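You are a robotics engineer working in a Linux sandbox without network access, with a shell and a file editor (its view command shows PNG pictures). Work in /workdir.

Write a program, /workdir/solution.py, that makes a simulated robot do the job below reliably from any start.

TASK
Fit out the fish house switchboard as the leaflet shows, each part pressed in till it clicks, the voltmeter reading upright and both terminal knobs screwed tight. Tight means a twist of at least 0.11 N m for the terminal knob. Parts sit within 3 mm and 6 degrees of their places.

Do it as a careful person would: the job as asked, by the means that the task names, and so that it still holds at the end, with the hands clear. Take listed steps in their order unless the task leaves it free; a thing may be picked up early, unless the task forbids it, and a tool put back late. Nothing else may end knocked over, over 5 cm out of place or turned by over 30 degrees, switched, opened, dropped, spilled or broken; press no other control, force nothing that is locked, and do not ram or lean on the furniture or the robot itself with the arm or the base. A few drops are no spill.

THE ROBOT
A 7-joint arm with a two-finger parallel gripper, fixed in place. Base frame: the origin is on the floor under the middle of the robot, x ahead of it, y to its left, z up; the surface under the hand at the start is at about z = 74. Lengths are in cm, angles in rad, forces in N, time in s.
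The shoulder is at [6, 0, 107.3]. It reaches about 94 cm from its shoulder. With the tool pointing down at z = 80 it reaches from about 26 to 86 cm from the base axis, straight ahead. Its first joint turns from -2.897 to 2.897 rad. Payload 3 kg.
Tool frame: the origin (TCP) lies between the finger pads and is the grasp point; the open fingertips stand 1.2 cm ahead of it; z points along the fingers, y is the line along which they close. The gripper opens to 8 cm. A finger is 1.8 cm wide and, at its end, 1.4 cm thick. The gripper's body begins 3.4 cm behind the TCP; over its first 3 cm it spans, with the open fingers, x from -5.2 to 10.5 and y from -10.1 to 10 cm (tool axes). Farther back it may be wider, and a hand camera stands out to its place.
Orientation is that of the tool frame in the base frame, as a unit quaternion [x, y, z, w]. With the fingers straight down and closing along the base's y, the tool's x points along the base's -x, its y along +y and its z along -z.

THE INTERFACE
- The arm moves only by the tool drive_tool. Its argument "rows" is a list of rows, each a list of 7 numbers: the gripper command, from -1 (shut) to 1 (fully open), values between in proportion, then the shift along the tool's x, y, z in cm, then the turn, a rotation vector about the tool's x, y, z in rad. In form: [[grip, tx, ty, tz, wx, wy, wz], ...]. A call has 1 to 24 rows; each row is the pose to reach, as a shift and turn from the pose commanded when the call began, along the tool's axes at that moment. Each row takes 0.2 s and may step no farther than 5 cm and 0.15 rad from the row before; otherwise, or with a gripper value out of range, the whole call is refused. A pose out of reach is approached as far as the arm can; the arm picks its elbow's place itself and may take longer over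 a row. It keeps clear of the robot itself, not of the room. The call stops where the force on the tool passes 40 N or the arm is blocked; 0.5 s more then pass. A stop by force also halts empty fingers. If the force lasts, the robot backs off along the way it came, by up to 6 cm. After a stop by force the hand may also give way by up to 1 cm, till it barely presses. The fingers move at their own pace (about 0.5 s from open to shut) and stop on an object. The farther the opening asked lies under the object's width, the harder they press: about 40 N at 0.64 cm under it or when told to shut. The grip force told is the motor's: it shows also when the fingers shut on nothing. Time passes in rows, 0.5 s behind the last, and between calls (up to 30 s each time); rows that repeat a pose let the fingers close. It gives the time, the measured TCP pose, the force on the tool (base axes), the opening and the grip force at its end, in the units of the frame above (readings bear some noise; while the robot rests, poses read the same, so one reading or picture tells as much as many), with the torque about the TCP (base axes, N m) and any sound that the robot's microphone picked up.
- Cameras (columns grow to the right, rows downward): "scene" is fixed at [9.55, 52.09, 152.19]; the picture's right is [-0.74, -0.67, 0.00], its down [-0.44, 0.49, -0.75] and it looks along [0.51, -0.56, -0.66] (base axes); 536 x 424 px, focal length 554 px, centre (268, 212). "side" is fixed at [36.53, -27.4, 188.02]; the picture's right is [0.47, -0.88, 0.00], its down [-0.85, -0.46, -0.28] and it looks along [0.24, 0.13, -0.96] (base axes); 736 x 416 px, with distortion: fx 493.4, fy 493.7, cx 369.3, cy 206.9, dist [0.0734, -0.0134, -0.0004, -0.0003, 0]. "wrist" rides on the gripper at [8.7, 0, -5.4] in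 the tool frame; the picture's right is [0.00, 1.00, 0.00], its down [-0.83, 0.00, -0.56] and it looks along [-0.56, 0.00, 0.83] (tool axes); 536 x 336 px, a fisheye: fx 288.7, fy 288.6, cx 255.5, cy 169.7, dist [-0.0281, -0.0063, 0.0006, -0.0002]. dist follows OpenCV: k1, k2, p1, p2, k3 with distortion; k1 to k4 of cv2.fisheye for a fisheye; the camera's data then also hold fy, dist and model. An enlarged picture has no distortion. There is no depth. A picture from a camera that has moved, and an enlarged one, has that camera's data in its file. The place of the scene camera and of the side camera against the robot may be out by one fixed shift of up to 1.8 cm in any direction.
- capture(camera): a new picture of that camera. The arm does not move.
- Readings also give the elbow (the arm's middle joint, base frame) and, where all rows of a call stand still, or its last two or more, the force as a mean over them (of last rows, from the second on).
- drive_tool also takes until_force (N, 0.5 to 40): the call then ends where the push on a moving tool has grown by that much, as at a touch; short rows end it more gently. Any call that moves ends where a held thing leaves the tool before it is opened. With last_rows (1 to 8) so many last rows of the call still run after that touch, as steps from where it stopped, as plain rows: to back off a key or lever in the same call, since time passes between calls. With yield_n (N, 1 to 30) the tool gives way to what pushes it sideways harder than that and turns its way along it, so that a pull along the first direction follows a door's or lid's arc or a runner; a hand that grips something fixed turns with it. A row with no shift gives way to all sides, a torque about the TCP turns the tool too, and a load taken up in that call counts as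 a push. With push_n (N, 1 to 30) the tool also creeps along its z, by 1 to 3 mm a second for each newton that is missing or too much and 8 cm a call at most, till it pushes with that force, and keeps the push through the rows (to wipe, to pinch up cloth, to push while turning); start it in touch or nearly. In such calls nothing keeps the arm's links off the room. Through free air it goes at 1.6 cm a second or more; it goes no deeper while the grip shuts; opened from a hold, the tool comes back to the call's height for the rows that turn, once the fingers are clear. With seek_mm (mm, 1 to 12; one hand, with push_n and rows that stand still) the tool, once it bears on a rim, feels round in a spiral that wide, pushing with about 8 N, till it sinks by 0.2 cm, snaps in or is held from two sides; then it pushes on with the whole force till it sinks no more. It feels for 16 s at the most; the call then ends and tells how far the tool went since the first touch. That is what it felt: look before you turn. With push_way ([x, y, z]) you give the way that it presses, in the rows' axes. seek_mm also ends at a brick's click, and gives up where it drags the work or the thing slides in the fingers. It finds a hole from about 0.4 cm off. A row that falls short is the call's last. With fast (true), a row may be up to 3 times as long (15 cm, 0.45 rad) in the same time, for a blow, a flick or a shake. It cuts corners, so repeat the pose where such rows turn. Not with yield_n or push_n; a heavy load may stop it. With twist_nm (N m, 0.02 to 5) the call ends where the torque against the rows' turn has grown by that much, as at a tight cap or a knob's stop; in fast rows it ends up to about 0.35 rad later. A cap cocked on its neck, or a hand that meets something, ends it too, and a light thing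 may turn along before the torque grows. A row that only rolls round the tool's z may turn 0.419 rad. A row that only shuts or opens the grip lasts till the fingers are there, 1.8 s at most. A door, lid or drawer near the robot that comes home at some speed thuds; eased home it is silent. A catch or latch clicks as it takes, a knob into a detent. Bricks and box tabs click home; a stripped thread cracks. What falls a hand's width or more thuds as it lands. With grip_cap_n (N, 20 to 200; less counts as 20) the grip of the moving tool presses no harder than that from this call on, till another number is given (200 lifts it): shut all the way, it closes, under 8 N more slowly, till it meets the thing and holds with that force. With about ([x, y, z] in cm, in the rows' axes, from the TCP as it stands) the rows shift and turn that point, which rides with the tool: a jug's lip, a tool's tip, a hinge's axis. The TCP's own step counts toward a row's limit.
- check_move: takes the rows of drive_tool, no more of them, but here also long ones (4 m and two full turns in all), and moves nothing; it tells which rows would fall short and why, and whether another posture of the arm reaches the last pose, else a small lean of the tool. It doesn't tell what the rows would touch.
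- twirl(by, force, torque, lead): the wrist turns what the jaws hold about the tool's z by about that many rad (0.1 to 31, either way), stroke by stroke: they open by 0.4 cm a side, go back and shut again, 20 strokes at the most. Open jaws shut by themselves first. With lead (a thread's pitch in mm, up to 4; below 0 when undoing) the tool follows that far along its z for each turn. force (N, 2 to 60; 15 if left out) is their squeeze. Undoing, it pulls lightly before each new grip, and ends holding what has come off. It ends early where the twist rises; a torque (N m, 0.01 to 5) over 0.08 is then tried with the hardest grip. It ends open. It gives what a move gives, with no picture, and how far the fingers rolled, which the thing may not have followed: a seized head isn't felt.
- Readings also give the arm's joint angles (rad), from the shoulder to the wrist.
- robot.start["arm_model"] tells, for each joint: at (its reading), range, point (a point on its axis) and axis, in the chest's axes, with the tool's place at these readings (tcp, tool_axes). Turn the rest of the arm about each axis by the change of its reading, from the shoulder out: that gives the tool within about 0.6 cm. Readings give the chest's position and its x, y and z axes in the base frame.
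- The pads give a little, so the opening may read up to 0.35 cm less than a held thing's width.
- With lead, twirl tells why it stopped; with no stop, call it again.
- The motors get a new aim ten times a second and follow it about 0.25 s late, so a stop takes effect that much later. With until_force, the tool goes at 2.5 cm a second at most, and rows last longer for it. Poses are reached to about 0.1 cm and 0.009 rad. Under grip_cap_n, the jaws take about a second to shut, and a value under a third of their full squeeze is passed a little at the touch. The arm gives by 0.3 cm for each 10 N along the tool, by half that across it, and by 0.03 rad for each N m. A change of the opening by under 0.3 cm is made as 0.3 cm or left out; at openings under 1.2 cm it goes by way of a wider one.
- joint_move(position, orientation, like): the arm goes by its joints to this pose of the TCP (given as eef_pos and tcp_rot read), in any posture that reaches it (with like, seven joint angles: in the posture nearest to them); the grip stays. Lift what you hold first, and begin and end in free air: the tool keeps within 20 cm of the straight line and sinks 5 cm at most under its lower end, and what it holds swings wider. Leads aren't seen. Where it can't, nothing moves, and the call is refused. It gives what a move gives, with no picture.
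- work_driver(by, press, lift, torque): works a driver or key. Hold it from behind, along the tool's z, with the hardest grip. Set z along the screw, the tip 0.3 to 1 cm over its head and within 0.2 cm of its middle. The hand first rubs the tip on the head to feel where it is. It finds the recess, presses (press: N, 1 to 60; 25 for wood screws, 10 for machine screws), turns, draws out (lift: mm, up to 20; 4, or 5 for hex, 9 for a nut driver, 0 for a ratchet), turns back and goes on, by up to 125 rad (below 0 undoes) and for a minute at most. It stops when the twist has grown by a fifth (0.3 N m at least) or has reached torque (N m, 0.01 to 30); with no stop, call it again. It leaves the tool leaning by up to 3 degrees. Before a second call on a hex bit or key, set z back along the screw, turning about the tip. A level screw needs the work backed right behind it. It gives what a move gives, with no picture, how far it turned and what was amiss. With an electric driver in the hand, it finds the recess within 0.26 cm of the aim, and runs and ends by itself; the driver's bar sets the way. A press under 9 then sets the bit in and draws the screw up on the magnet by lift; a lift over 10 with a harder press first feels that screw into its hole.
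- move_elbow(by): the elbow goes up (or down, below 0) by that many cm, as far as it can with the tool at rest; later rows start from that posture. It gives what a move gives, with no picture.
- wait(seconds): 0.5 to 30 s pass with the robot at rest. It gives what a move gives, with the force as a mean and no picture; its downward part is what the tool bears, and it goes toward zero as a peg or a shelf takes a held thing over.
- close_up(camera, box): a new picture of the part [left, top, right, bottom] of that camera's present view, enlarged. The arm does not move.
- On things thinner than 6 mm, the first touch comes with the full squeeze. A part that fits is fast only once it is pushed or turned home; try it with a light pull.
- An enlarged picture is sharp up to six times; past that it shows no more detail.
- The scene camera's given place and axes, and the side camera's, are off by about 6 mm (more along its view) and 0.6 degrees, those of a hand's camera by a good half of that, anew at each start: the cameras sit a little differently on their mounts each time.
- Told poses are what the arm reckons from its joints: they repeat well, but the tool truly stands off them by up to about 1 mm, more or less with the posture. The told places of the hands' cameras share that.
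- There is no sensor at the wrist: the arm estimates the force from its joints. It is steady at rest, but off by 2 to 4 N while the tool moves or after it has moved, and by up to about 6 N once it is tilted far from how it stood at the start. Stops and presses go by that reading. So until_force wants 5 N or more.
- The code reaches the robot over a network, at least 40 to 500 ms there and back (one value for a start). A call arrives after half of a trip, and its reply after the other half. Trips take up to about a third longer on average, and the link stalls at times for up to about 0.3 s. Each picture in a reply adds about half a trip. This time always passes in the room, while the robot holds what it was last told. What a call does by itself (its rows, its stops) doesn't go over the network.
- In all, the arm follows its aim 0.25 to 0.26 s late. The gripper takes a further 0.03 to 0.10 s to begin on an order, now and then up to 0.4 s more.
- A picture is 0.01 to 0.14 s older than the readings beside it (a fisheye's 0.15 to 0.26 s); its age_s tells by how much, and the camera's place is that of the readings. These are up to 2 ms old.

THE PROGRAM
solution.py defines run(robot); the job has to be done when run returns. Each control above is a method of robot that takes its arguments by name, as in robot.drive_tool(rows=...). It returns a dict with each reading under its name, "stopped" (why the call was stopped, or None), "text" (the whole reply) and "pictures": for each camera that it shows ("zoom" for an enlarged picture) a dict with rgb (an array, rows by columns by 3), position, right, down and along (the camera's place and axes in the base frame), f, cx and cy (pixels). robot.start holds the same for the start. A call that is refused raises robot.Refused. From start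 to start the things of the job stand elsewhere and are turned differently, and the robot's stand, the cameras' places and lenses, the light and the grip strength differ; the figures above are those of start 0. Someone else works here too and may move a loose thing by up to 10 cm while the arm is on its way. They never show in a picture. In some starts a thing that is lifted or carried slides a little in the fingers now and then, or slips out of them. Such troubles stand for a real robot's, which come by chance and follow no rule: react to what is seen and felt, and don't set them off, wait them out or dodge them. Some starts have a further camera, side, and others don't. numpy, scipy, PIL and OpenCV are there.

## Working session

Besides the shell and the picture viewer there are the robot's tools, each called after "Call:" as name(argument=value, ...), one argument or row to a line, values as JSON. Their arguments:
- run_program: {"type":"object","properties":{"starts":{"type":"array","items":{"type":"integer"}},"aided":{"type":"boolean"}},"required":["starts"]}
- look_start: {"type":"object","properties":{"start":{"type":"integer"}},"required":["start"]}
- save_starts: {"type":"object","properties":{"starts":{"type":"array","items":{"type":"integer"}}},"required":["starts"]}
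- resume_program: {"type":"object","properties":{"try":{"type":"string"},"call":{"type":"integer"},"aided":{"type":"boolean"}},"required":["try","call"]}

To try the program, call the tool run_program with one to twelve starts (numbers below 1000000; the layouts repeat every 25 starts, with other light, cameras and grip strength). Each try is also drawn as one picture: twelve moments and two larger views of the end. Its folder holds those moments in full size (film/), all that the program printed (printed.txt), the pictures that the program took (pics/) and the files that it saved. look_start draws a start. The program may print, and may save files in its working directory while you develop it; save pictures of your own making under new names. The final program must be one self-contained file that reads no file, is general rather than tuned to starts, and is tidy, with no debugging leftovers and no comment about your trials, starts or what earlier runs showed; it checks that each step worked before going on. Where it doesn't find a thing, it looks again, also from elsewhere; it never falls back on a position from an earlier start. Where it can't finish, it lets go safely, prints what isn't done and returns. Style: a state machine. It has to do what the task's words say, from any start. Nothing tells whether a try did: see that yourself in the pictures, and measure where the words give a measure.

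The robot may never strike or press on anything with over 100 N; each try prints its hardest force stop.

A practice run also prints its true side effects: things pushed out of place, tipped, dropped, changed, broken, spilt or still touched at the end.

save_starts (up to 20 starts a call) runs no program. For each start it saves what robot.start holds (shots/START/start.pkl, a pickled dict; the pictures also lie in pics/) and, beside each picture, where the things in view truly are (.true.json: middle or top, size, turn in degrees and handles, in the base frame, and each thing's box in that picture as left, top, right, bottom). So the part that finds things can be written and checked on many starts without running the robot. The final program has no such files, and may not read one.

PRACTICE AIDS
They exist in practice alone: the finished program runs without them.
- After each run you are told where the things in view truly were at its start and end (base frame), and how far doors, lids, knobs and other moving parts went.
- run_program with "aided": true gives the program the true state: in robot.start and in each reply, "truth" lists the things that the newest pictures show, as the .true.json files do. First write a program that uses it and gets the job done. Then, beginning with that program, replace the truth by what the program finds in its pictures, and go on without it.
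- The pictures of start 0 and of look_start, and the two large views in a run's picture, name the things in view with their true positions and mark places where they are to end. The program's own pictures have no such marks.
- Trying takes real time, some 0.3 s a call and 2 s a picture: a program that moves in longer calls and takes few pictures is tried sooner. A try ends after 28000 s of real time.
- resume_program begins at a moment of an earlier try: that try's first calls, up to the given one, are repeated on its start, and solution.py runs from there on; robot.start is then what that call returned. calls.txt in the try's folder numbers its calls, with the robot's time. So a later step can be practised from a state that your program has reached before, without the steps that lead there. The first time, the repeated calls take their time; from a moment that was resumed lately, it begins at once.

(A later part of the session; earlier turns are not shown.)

```bash
cd /workdir && cat tmp/dev.sh && wc -l src/*.py exp/dev.py
```

```text
cd /workdir; cat src/*.py exp/dev.py > solution.py; for l in "$@"; do echo "$l" >> solution.py; done; python -m pyflakes solution.py 2>/dev/null | head; python -c "import ast;ast.parse(open('solution.py').read())"
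   201 src/a_geom.py
   205 src/b_models.py
   344 src/c_vision.py
   107 src/d_arm.py
   153 src/e_hand.py
   194 src/f_room.py
   181 src/g_finding.py
   253 src/h_planner.py
   123 src/i_scout.py
   370 src/j_job.py
   102 exp/dev.py
  2233 total
```

```bash
cd /workdir && cat src/j_job.py
```

```text
# ---------------------------------------------------------------- the job

BENCH_HEIGHT = 74.0
FIRST_VIEW, FIRST_BEARINGS = leaning((37, 0, BENCH_HEIGHT + 32), 180, 10), (0, -40, 40, -20, 20)
CALIBRATION_VIEWS = ((-14, 180, 50), (14, 180, 0), (14, 90, 0), (-14, 90, 50))
JOURNEYS_A_STEP, SEARCHES_A_STEP = 14, 3
TOUCH = 10.0
THREAD_PITCH, LEAST_TURN, KNOB_TWIST, LAST_TWIST = 1.0, 20.0, 0.17, 0.35
SLOT_OFFSETS = [(0, y) for y in (0, 0.07, -0.07, 0.14, -0.14, 0.22, -0.22)] + [
    (x, y) for y in (0, 0.09, -0.09) for x in (0.12, -0.12)] + [(0, 0.31), (0, -0.31)]
SEAT_OFFSETS = [(0, 0)] + [tuple(r * turn(Z, yaw)[:2, 0]) for r in (0.16, 0.32) for yaw in (0, 180, 90, 270, 45, 225, 135, 315)]


class State(Enum):
    FIND_BOARD = auto()
    CALIBRATE = auto()
    SURVEY = auto()
    CHOOSE = auto()
    APPROACH = auto()
    GRASP = auto()
    CARRY = auto()
    SET_DOWN = auto()
    STAND_IN_RACK = auto()
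    ALIGN = auto()
    INSERT = auto()
    PRESS = auto()
    PRESS_ON_TOP = auto()
    SCREW = auto()
    CHECK = auto()
    PUT_BACK = auto()
    RECOVER = auto()
    FINISH = auto()
    DONE = auto()


class Job:
    """The state machine. Each state has a method of its name, which returns the next state."""

    def __init__(self, robot):
        self.robot, self.hand = robot, Hand(robot)
        self.room = self.pilot = self.planner = self.scout = None
        self.bearings = list(FIRST_BEARINGS)
        self.transfer = self.held = self.seated = None
        self.journeys = self.searches = 0
        self.is_fast = False

    def run(self, state=State.FIND_BOARD):
        while state is not State.DONE:
            try:
                state = getattr(self, state.name.lower())()
            except self.robot.Refused:
                state = State.DONE if state is State.FINISH else State.RECOVER
        for kind, _ in STEPS[len(self.room.fitted) if self.room else 0:]:
            print("Not fitted:", kind.name)

    @property
    def kind(self):
        return self.transfer.part.kind

    @property
    def load(self):
        return Blocks(moved(self.kind.hull, self.held), LONGEST_SLIDE / 3)

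    def holding(self):
        return self.held is not None and self.hand.opening > 0.2

    def travel(self, goals):
        """Goes to the first of the poses to which there is a way, and tells whether the hand arrived."""
        hand, world, load = self.hand, self.room.obstacles(), None if self.held is None else self.load
        shunned = self.room.holes() if load and self.kind.family in ("fuse", "knob") else None
        for goal in goals[:4]:
            stops = self.pilot.route(goal, world, load, shunned)
            if stops:
                up, over = stops[0][0], stops[-1][0]
                return ((up[2, 3] <= hand.aim[2, 3] or hand.glide_to(up))
                        and all(hand.swing_to(*stop) for stop in stops[1:])
                        and (over[2, 3] <= goal[2, 3] or hand.glide_to(goal)))
        return False

    def let_go(self, opening):
        """Takes the push off the part, opens the jaws and rises clear."""
        hand = self.hand
        hand.ease()
        hand.set_jaws(opening)
        self.held = None
        hand.move(raised(hand.aim, self.kind.top + 1.5))

    # ---- getting to know the room

    def find_board(self):
        hand = self.hand
        if not self.bearings:
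            return State.FINISH
        aloft = pose(hand.arm.shoulder * (1, 1, 0)) @ turn(Z, self.bearings.pop(0)) @ FIRST_VIEW
        hand.swing_to(aloft, hand.arm.solve(aloft)[0][0])
        view = hand.look()
        hand.lens.seating, hand.lens.gains = np.eye(4), bench_balance(view.raw)
        board = find_board(view, BENCH_HEIGHT)
        if board is None:
            return State.FIND_BOARD
        self.room = Room(board)
        self.pilot, self.scout = Pilot(hand, self.room), Scout(hand, self.room)
        self.planner = Planner(self.pilot)
        return State.CALIBRATE

    def calibrate(self):
        hand, room, views = self.hand, self.room, []
        for x, facing, tilt in CALIBRATION_VIEWS:
            target = apply(room.board, (x, 0, 0))
            if self.travel(self.pilot.viewpoints(target, 24, facing, [tilt])):
                views.append(hand.look(apply(room.board, (x / 2, 0, 0)), 17))
        if len(views) < 3 or min(calibrate(hand.lens, room, views, reach, 0.5) for reach in (1.2, 0.3)) < 0.7:
            self.room = None
            return State.FIND_BOARD
        hand.lens.gains = np.median([bench_balance(view.raw) for view in views], 0)
        self.scout.plan_search(NEAR_SPOTS, 36)
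        return State.SURVEY

    def survey(self):
        scout = self.scout
        lead = scout.next_lead()
        if lead is None:
            if scout.knows_all() or self.searches >= SEARCHES_A_STEP:
                return State.CHOOSE
            self.searches += 1
            scout.plan_search(ALL_SPOTS, 24 + 4 * self.searches, board_too=True)
            return State.SURVEY
        self.hand.command_jaws(FULL_OPENING)
        if self.travel(self.pilot.viewpoints(*lead, facing=180 if self.room.leaflet is None else None)):
            scout.take_stock(lead[0])
        return State.SURVEY

    # ---- taking a part

    def choose(self):
        room = self.room
        if len(room.fitted) == len(STEPS) or self.journeys >= JOURNEYS_A_STEP or room.rack is None:
            return State.FINISH
        kind, seat = STEPS[len(room.fitted)]
        self.journeys += 1
        self.transfer = self.planner.next_journey([part for part in room.loose if part.kind is kind], room.board @ seat)
        if self.transfer:
            return State.APPROACH
        if self.searches >= SEARCHES_A_STEP:
            return State.FINISH
        room.loose.clear()
        self.searches += 1
        self.scout.plan_search(NEAR_SPOTS, 32)
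        return State.SURVEY

    def approach(self):
        """Hovers over the part and makes sure that it is still as the plan has it."""
        transfer = self.transfer
        planned, grasp = transfer.part, transfer.grasp
        self.hand.command_jaws(grasp.opening)
        if not self.travel(self.pilot.hover(grasp.tool[None])):
            return self.shun_grasp()
        part = self.scout.look_again(planned)
        if part is None:
            self.scout.look_round(planned.middle)
            return State.SURVEY
        change = part.pose @ inverse(planned.pose)
        if (part.kind is not planned.kind or np.linalg.norm(part.middle - planned.middle) > 0.6
                or np.linalg.norm(as_six(change)[3:]) > 0.1):
            return State.CHOOSE
        transfer.part, grasp.tool = part, change @ grasp.tool
        return State.GRASP

    def grasp(self):
        hand, part, grasp = self.hand, self.transfer.part, self.transfer.grasp
        feels_floor = FINGER_BLOCKS.lowest(grasp.tool[None])[0] < part.floor + 0.1
        if not hand.glide_to(self.pilot.hover(grasp.tool[None])[0]):
            return self.shun_grasp()
        touched = not hand.glide_to(raised(grasp.tool, 0.25 * feels_floor), 1.0, until_force=TOUCH)
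        if feels_floor and not touched:
            touched = hand.feel_down(grasp.tool[2, 3] - 0.65, 0.45)
        miss = hand.pose[:3, 3] - grasp.tool[:3, 3]
        if np.linalg.norm(miss[:2]) > 0.3 or abs(miss[2]) > 0.25:
            return self.shun_grasp()
        floor_error = miss[2] * feels_floor
        if touched:
            hand.move(raised(grasp.tool, miss[2] + (0.02 if feels_floor else 0.1)))
        hand.set_jaws(0)
        if hand.opening < 0.25 or (grasp.width and not -0.4 < hand.opening - grasp.width < 0.15):
            hand.set_jaws(grasp.opening)
            return self.shun_grasp()
        self.held = centred(inverse(hand.pose) @ raised(part.pose, floor_error), part.kind, grasp.width)
        self.room.loose.remove(part)
        return State.CARRY

    def shun_grasp(self):
        """Backs off from a grasp that didn't work out, and has its surroundings looked at anew."""
        self.planner.failed.append(self.transfer.grasp.tool)
        self.hand.move(self.pilot.hover(self.hand.aim[None])[0])
        if self.transfer.part in self.room.loose:
            self.room.loose.remove(self.transfer.part)
        self.scout.look_round(self.transfer.part.middle)
        return State.SURVEY

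    def carry(self):
        hand, transfer = self.hand, self.transfer
        hand.move(self.pilot.hover(hand.aim[None], self.load)[0])
        tool = transfer.goal @ inverse(self.held)
        over = (self.pilot.hover(tool[None], self.load)[0] if transfer.onto == "bench"
                else raised(tool, self.kind.entry + LONGEST_SLIDE))
        arrived = self.holding() and self.travel([over])
        if not self.holding():
            return State.RECOVER
        if not arrived:
            return State.PUT_BACK
        return {"bench": State.SET_DOWN, "rack": State.STAND_IN_RACK, "board": State.ALIGN}[transfer.onto]

    # ---- putting it down

    def set_down(self):
        hand, transfer = self.hand, self.transfer
        tool = transfer.goal @ inverse(self.held)
        if not hand.move(raised(tool, 0.3), 1.0, until_force=TOUCH):
            hand.feel_down(tool[2, 3] - 0.9, 0.55)
        if not self.holding():
            return State.RECOVER
        if hand.pose[2, 3] > tool[2, 3] + LONGEST_SLIDE:
            self.planner.taken.append(transfer.goal[:3, 3])
            return State.PUT_BACK
        self.let_go(transfer.grasp.opening)
        self.room.loose.append(Part(self.kind, transfer.goal))
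        return State.SURVEY if self.scout.leads else State.CHOOSE

    def put_back(self):
        """Picks a free spot of the bench for a part that can't go where it was meant to."""
        self.journeys += 1
        self.hand.move(self.pilot.hover(self.hand.aim[None], self.load)[0])
        transfer = self.planner.putting_back(self.transfer, self.held)
        if transfer is None or self.journeys > JOURNEYS_A_STEP + 3:
            return State.RECOVER
        self.transfer = transfer
        return State.CARRY

    def probe(self, tool, offsets):
        """Lowers the part at one offset after another, and tells whether it sank in instead of bearing on a rim."""
        hand, kind = self.hand, self.kind
        for offset in offsets:
            trial = pose(self.transfer.goal[:3, :2] @ offset) @ tool
            clear = raised(trial, kind.entry + 0.3)
            rising = [raised(hand.aim, max(0, clear[2, 3] - hand.aim[2, 3]))]
            hand.drive(rising + [clear] * 2 + straight(clear, raised(trial, kind.entry - 0.5), 0.2))
            if not self.holding():
                break
            if hand.pose[2, 3] - tool[2, 3] < kind.entry - 0.06:
                hand.sink(tool[2, 3] + kind.catch + 0.08)
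            if hand.pose[2, 3] - tool[2, 3] < kind.entry - min(0.7, (kind.entry - kind.catch) / 2):
                return True
        return False

    def stand_in_rack(self):
        """Makes sure that the fuse hasn't slid and that the rack hasn't moved, and sets the fuse into its slot."""
        slot = self.transfer.goal[:3, 3]
        view = self.hand.look(slot, 7)
        held, support = seen_in_hand(view, self.kind, self.held)
        if support > 0.6 and np.linalg.norm((held - self.held)[:3, 3]) > 0.3:
            self.held = held
        _, fit = refine(RACK, [view], self.room.rack, on_a_level(0.5, 3), 0.4,
                        blockers=lambda _: moved(self.kind.solids, view.tool @ self.held))
        if fit.support < 0.45 or not self.probe(self.transfer.goal @ inverse(self.held), SLOT_OFFSETS):
            self.scout.look_round(slot)
            return State.PUT_BACK if self.holding() else State.RECOVER
        self.let_go(self.transfer.grasp.opening)
        self.room.loose.append(Part(self.kind, self.transfer.goal))
        return State.CHOOSE

    # ---- fitting it

    def align(self):
        """Measures, in one picture, how the part sits in the jaws and where its seat is."""
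        hand, kind, transfer = self.hand, self.kind, self.transfer
        view = hand.look(apply(hand.aim @ self.held, (0, 0, -0.5 - kind.depth / 2)), kind.radius + 2)
        held, support = seen_in_hand(view, kind, self.held)
        if support > 0.5:
            self.held = held
        elif kind is not COVER:
            return State.PUT_BACK
        if np.linalg.norm((self.held - transfer.held)[:3, 3]) > 0.5:
            return State.PUT_BACK
        in_the_way = moved(kind.solids, view.tool @ self.held) + [s for part in self.room.fitted for s in part.hull]
        spot = apply(inverse(self.room.board), transfer.goal[:3, 3])
        board, fit = refine(BOARD, [view], self.room.board, [0.07, 0.07, 0.04, 0.001, 0.001, 0.002], 0.15,
                            middle=spot, blockers=lambda _: in_the_way)
        goal = board @ inverse(self.room.board) @ transfer.goal if fit.support > 0.5 else transfer.goal
        self.seated = goal @ inverse(self.held)
        if self.pilot.hand_gaps(raised(self.seated, 0.45)[None], hand.opening, self.room.obstacles())[0] < 0.05:
            return State.PUT_BACK
        return State.INSERT

    def insert(self):
        self.hand.clicked = False
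        if not self.probe(self.seated, SEAT_OFFSETS):
            return State.PUT_BACK if self.holding() else State.RECOVER
        return State.SCREW if self.kind.family == "knob" else State.PRESS

    def press(self):
        self.is_fast = self.hand.press()
        self.let_go(self.transfer.grasp.width + RELEASE)
        return State.CHECK if self.is_fast else State.PRESS_ON_TOP

    def press_on_top(self):
        """Presses with the shut fingertips, which bear more than a grip does."""
        hand, goal = self.hand, self.transfer.goal
        touching = pose(apply(goal, (self.kind.top + TIP) * Z), hand.aim[:3, :3])
        hand.move(raised(touching, self.kind.entry + 1))
        hand.set_jaws(0)
        hand.feel_down(touching[2, 3] - 0.5, 0.5)
        self.is_fast = hand.press()
        hand.move(raised(touching, self.kind.entry + 1))
        return State.CHECK

    def screw(self):
        """Turns the knob till the twist stays high, and gives it a last firm turn. One that binds early is undone."""
        hand, turned = self.hand, 0.0
        hand.move(raised(hand.aim, hand.pose[2, 3] - hand.aim[2, 3] - 0.15))
        self.is_fast = False
        for _ in range(7):
            rolled, binds = hand.twirl(25, KNOB_TWIST, THREAD_PITCH)
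            turned += rolled
            if binds and rolled < 4:
                self.is_fast = turned > LEAST_TURN
                break
        if self.is_fast:
            hand.tighten(32, LAST_TWIST)
        else:
            hand.twirl(-min(turned + 3, 25), LAST_TWIST, THREAD_PITCH)
        self.let_go(self.transfer.grasp.opening)
        return State.CHECK

    def check(self):
        """Counts a part as fitted only if it clicked or went tight. Any other is taken up again."""
        if self.is_fast:
            self.room.fitted.append(Part(self.kind, self.transfer.goal))
            self.journeys = self.searches = 0
            self.planner.failed.clear()
        else:
            self.room.loose.append(Part(self.kind, raised(self.transfer.goal, self.kind.catch)))
        return State.CHOOSE

    # ---- when things go wrong, and at the end

    def recover(self):
        """Lays down what the hand may hold, and has the part looked for round the hand."""
        hand = self.hand
        self.journeys += 1
        if self.room is None:
            return State.FIND_BOARD
        hand.aim = hand.pose
        if self.holding():
            hand.move(raised(hand.aim, self.room.bench - self.load.lowest(hand.aim[None])[0] - 0.5), 0.5, until_force=TOUCH)
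            self.let_go(self.transfer.grasp.opening)
        self.held = None
        self.scout.look_round(hand.pose[:3, 3])
        return State.SURVEY if self.journeys < JOURNEYS_A_STEP else State.FINISH

    def finish(self):
        self.hand.command_jaws(FULL_OPENING)
        if self.room:
            self.travel(self.pilot.viewpoints(self.room.on_bench(0, -16), 36))
        return State.DONE


def run(robot):
    Job(robot).run()
```

```bash
cd /workdir && sh tmp/dev.sh && cat exp/dev.py && cat src/e_hand.py
```

```text
# ================= dev harness =================
import pickle, time, io, traceback, os
np.set_printoptions(precision=2,suppress=True,linewidth=200)
LOG=[]; DEV={'calls':0,'pics':0,'views':[],'t':0}
def log(*a):
    s=' '.join(str(x) for x in a); LOG.append(s)
    with open('log.txt','a') as f: f.write(s+'\n')
class Pk(pickle.Pickler):
    def persistent_id(s,o):
        if isinstance(o,Kind): return ('kind',KINDS.index(o))
        if isinstance(o,Spy): return ('robot',0)
        if isinstance(o,type) and globals().get(o.__name__) is o and o.__module__==Job.__module__: return ('cls',o.__name__)
def unpk(path,robot):
    class U(pickle.Unpickler):
        def persistent_load(s,p): return KINDS[p[1]] if p[0]=='kind' else robot if p[0]=='robot' else globals()[p[1]]
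    return U(open(path,'rb')).load()
class Spy:
    def __init__(s,r): s.r=r; s.start=r.start; s.Refused=r.Refused
    def __getattr__(s,n):
        def call(**k):
            try: r=getattr(s.r,n)(**k)
            except s.r.Refused as e: log('   REFUSED',n,e,str(k)[:300]); raise
            DEV['calls']+=1; DEV['t']=r.get('time_s',DEV['t'])
            if 'truth' in r: DEV['truth']=r['truth']
            if n=='drive_tool': DEV['last']='%d%s'%(len(k['rows']),'u' if 'until_force' in k else '')
            return r
        return call
def wrap(cls,name,after):
    old=getattr(cls,name) if cls else globals()[name]
    def new(*a,**k):
        out=old(*a,**k); after(out,*a,**k); return out
    if cls: setattr(cls,name,new)
    else: globals()[name]=new
_drive=Hand.drive
def drive(h,path,**o):
    path=list(path); out=_drive(h,path,**o); r=h.reply
    log('   c%d t%.0f rows %s'%(DEV['calls'],r['time_s'],DEV.get('last')),'at',h.pose[:3,3],'err',h.pose[:3,3]-path[-1][:3,3],'%.1f'%np.degrees(np.linalg.norm(as_six(inverse(path[-1])@h.pose)[3:])),'F',h.force,'w',h.opening,*(['M',np.array(r['ft_torque'])] if h.force[2]>8 else []),r.get('heard',''),'STOP '+out if out else '')
    return out
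Hand.drive=drive
def _look(v,h,*a,**k):
    DEV['views'].append((DEV['calls'],None,v.f,v.centre,v.told,v.opening,h.lens.seating,h.lens.gains)); v.n=DEV['pics']; DEV['pics']+=1
    log('   c%d look v%d'%(DEV['calls'],v.n),*a)
wrap(Hand,'look',_look)
wrap(Hand,'twirl',lambda o,h,*a: log('   c%d twirl'%DEV['calls'],h.pose[:3,3],o,{k:v for k,v in h.reply.items() if k in('fingers rolled','strokes','heard','ft_torque')}))
def pdesc(p): return None if p is None else '%s %s sl%.0f y%.0f'%(p.kind.name,p.middle,p.slant,heading(p.pose[:3,2] if 20<p.slant<160 else p.pose[:3,0]))
wrap(None,'recognise',lambda o,v,room,m,*a: log('    recognise at',m,'->',pdesc(o)))
wrap(None,'calibrate',lambda o,l,room,*a: log('    cal',as_six(l.seating)*[1,1,1,57,57,57],room.board[:3,3],round(heading(room.board[:3,0]),2),round(o,2)))
wrap(None,'find_leaflet',lambda o,v,room: log('    leaflet',None if o is None else ((inverse(room.board)@o)[:3,3],round(heading((inverse(room.board)@o)[:3,0]),1))))
def _settle(o,v,k,g,*a): DEV['settle']=o[1]
wrap(None,'settle',_settle)
wrap(Scout,'look_again',lambda o,s,p: log('    look_again',pdesc(p),'->',pdesc(o),'%.2f'%DEV['settle']))
wrap(None,'seen_in_hand',lambda o,v,k,h: log('    in hand',apply(o[0],k.middle)-apply(h,k.middle),np.degrees(as_six(o[0]@inverse(h))[3:]),'%.2f'%o[1]))
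def _refine(o,solids,views,g,*a,**k):
    if solids is BOARD or solids is RACK: log('    %s fit'%('board' if solids is BOARD else 'rack'),o[1].values[:3],'%.2f'%np.degrees(o[1].values[5]),'%.2f len %.0f'%(o[1].support,o[1].length),o[0][:3,3])
wrap(None,'refine',_refine)
wrap(Pilot,'route',lambda o,p,g,*a: o is None and log('    NO ROUTE to',g[:3,3]))
def _probe(o,j,tool,offs): log('    probe ->',o,(inverse(j.transfer.goal)[:3,:3]@(j.hand.pose-tool)[:3,3]))
wrap(Job,'probe',_probe)
def _swing(o,h,t,q,*a): log('   c%d t%.0f swing'%(DEV['calls'],h.reply['time_s']),'at',h.pose[:3,3],'err',h.pose[:3,3]-t[:3,3],'q',h.joints.round(1),'dq %.2f'%np.abs(q-h.joints).max(),'w',h.opening,h.reply.get('heard',''),h.reply['stopped'] or '')
wrap(Hand,'swing_to',_swing)
def _press(o,j): log('    press ->',o.name)
wrap(Job,'press',_press)
TRAIL=[]
class Stop(Exception): pass
def spy_state(st):
    name=st.name.lower(); old=getattr(Job,name)
    def new(j):
        if st in (State.CHOOSE,State.SURVEY) or st in SAVE_AT:
            r=j.hand.reply; j.hand.reply={k:v for k,v in r.items() if k!='pictures'}
            with open('st_%04d_%s.pkl'%(DEV['calls'],name),'wb') as f: Pk(f).dump((j,st.name))
            pickle.dump(DEV['views'],open('views.pkl','wb'))
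        if st is State.CHOOSE and len(j.room.fitted)>=STOP_AFTER: raise Stop
        log('%s c%d t%.0f cpu%.0f'%(st.name,DEV['calls'],DEV['t'],time.process_time()))
        out=old(j)
        if st is State.CHOOSE and j.transfer and out is State.APPROACH:
            t=j.transfer; log('  >>',len(j.room.fitted),pdesc(t.part),'->',t.onto,t.goal[:3,3],'tilt %.0f'%np.degrees(np.arcsin(t.grasp.tool[2,0])),'width',t.grasp.width)
        if st is State.CHECK: TRAIL.append('[%d]'%len(j.room.fitted) if j.is_fast else 'LOOSE@%d'%DEV['calls'])
        if st is State.CARRY: TRAIL.append(j.transfer.onto[:2])
        if out in (State.PUT_BACK,State.RECOVER,State.PRESS_ON_TOP) or (out is State.FINISH and len(j.room.fitted)<18) or (out is State.SURVEY and st not in (State.SURVEY,State.CALIBRATE)): TRAIL.append('%s>%s@%d'%(st.name,out.name,DEV['calls']))
        return out
    setattr(Job,name,new)
SAVE_AT=(State.ALIGN,State.APPROACH,State.SCREW); STOP_AFTER=99; FIRST=0; RESUME=None
for st in State:
    if st is not State.DONE: spy_state(st)
_print=print
def print(*a):
    if a[0]=='Not fitted:': TRAIL.append('NF' if 'NF' not in TRAIL else '.')
    else: _print(*a)
def run(robot):
    spy=Spy(robot); t0=time.time()
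    STEPS[:]=STEPS[FIRST:]+STEPS[:FIRST]
    try:
        if RESUME:
            job,st=unpk(RESUME,spy); DEV['calls']=int(RESUME.split('st_')[-1][:4]); job.run(State[st])
        else: Job(spy).run()
    except Stop: pass
    except Exception: print(traceback.format_exc()[-400:]); log(traceback.format_exc())
    pickle.dump(DEV['views'],open('views.pkl','wb'))
    import re
    print(re.sub(r'(?:(?:be|ra|bo) )+',lambda m:str(len(m[0])//3) ,' '.join(TRAIL)).replace('] ',']')); print('calls',DEV['calls'],'pics',DEV['pics'],'t',DEV['t'],'cpu %.0f real %.0f'%(time.process_time(),time.time()-t0))
# ---------------------------------------------------------------- the hand

ROW_SHIFT, ROW_TURN, ROWS_A_CALL = 4.5, 0.13, 24
SIDE_GIVE = 0.016

# A press goes by these depths under the touch and steps for a row. The last one is brisk, to outrun the force stop.
PRESSES = [(0.6, 0.3), (1.0, 0.3), (1.35, 0.3), (1.7, 0.3), (2.0, 0.3), (2.9, 1.0)]
WRIST_PICTURE, WRIST_CENTRE, WRIST_F = (536, 336), np.array([255.5, 169.7]), 288.7


def straight(start, end, step=ROW_SHIFT):
    """Evenly spaced poses from just after the start up to the end."""
    shift = end[:3, 3] - start[:3, 3]
    spin = Rotation.from_matrix(end[:3, :3] @ start[:3, :3].T).as_rotvec()
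    count = max(1, int(np.ceil(max(np.linalg.norm(shift) / step, np.linalg.norm(spin) / ROW_TURN))))
    shares = np.arange(1, count + 1)[:, None] / count
    return list(poses_from(start[:3, 3] + shares * shift, Rotation.from_rotvec(shares * spin).as_matrix() @ start[:3, :3]))


class Hand:
    """The robot's controls in terms of poses, with its newest readings."""

    def __init__(self, robot):
        self.robot, self.arm, self.lens = robot, Kinematics(robot.start), Lens()
        self.asked, self.clicked = FULL_OPENING, False
        self.note(robot.start)
        self.aim = self.pose

    def note(self, reply):
        self.reply = reply
        self.pose = pose(reply["eef_pos"], Rotation.from_quat(reply["tcp_rot"]).as_matrix())
        self.joints, self.force = np.array(reply["joint angles"]), np.array(reply["ft_force"])
        self.opening = reply["gripper_width"]
        self.clicked |= "snap" in str(reply.get("heard"))
        self.steady = False
        return reply["stopped"]

    def drive(self, path, **options):
        """Goes through the poses, a row for each, and tells why it was stopped, if it was."""
        path = list(path)
        while path:
            sixes = [as_six(inverse(self.aim) @ target) for target in path[:ROWS_A_CALL]]
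            steps = np.linalg.norm(np.diff(sixes, axis=0)[:, 3:], axis=1)
            count = 1 + np.argmax(np.r_[steps > 0.148, True])
            rows = [[2 * self.asked / FULL_OPENING - 1, *six.tolist()] for six in sixes[:count]]
            if self.note(self.robot.drive_tool(rows=rows, **options)):
                self.aim = self.pose
                return self.reply["stopped"]
            self.aim, path = path[count - 1], path[count:]
        return None

    def move(self, target, step=ROW_SHIFT, **options):
        return self.drive(straight(self.aim, target, step), **options)

    def arrived(self):
        miss = as_six(inverse(self.aim) @ self.pose)
        if self.reply["stopped"] or np.linalg.norm(miss[:3]) > 0.4 or np.linalg.norm(miss[3:]) > 0.025:
            self.aim = self.pose
            return False
        return True

    def glide_to(self, target, step=ROW_SHIFT, **options):
        """Goes straight through free air, and tells whether it got there."""
        self.move(target, step, **options)
        return self.arrived()

    def swing_to(self, target, joints, splits=2):
        """Goes by the joints through free air, in parts if the whole is refused, and tells whether it got there."""
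        if self.asked > 0 and abs(self.asked - self.opening) > 0.4:
            self.drive([self.aim])
        try:
            self.note(self.robot.joint_move(position=target[:3, 3].tolist(), like=joints.tolist(),
                                            orientation=Rotation.from_matrix(target[:3, :3]).as_quat().tolist()))
        except self.robot.Refused:
            halfway = (self.joints + joints) / 2
            return (splits > 0 and self.swing_to(self.arm.forward(halfway[None])[0][0], halfway, splits - 1)
                    and self.swing_to(target, joints, splits - 1))
        self.aim = target
        return self.arrived()

    def command_jaws(self, opening):
        """Sets the opening that goes with the coming moves."""
        self.asked = float(np.clip(opening, 0, FULL_OPENING))

    def set_jaws(self, opening):
        self.command_jaws(opening)
        self.drive([self.aim])

    def feel_down(self, lowest, step):
        """Sinks step by step, down to a height at the most, and tells whether something bears the hand."""
        while self.aim[2, 3] > lowest + 0.01:
            stopped = self.move(raised(self.aim, -min(step, self.aim[2, 3] - lowest)), 0.25)
            if stopped or self.pose[2, 3] - self.aim[2, 3] > 0.14:
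                return True
        return False

    def ease(self):
        """Takes off a push."""
        if np.linalg.norm((self.pose - self.aim)[:3, 3]) > 0.08:
            self.move(pose(self.pose[:3, 3], self.aim[:3, :3]))

    def sink(self, lowest):
        """Pushes down lightly, giving way to the sides, as long as the hand sinks and is over a height."""
        before = np.inf
        while lowest < self.pose[2, 3] < before - 0.05:
            before = self.pose[2, 3]
            self.move(pose((*SIDE_GIVE * self.force[:2], before - 0.65 - self.aim[2, 3])) @ self.aim, 0.3)

    def press(self):
        """Presses down harder and harder, giving way to the sides, and tells whether something clicked."""
        touching, slant = pose(self.pose[:3, 3], self.aim[:3, :3]), np.zeros(2)
        for depth, step in PRESSES:
            for _ in range(3):
                if self.clicked:
                    return True
                height = touching[2, 3]
                if not self.move(pose((*slant * depth, -depth)) @ touching, step):
                    slant += SIDE_GIVE * self.force[:2] / depth
                touching[2, 3] = min(height, self.pose[2, 3])
                if touching[2, 3] > height - 0.2:
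                    break
        return self.clicked

    def twirl(self, by, torque, pitch):
        """Turns what the jaws hold along its thread, for some strokes. Tells how far, and whether the twist stopped it."""
        stopped = self.note(self.robot.twirl(by=by, force=15, torque=torque, lead=pitch * float(np.sign(by))))
        self.aim = self.pose
        self.command_jaws(self.opening)
        return abs(self.reply["fingers rolled"]), "torque" in str(stopped)

    def tighten(self, degrees, torque):
        """Reaches back with open jaws, shuts them hard and turns slowly, up to a twist."""
        start = self.aim
        self.move(start @ turn(Z, -degrees))
        self.set_jaws(0)
        self.drive([start @ turn(Z, back) for back in np.linspace(-degrees, 0, 15)], twist_nm=torque)

    def look(self, point=None, half=None):
        """An enlarged wrist picture: of all that lies ahead, or of so many cm round a point."""
        if not self.steady:
            self.note(self.robot.wait(seconds=0.5))
            self.steady = True
        frame = [55, 0, 456, 320]
        if point is not None:
            ahead = apply(inverse(self.pose @ CAMERA_MOUNT @ self.lens.seating), point)
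            middle = WRIST_CENTRE + WRIST_F * unit(ahead[:2]) * np.radians(angle_between(ahead, Z))
            size = np.clip(WRIST_F * np.arctan(half / np.linalg.norm(ahead)), 25, 160)
            middle = np.clip(middle, (size, 12), np.subtract(WRIST_PICTURE, (size, 12)))
            sizes = np.array([size, min(size, middle[1], WRIST_PICTURE[1] - middle[1])])
            frame = [int(edge) for edge in (*(middle - sizes), *(middle + sizes))]
        return View(self.robot.close_up(camera="wrist", box=frame)["pictures"]["zoom"], self.lens, self.opening)
```

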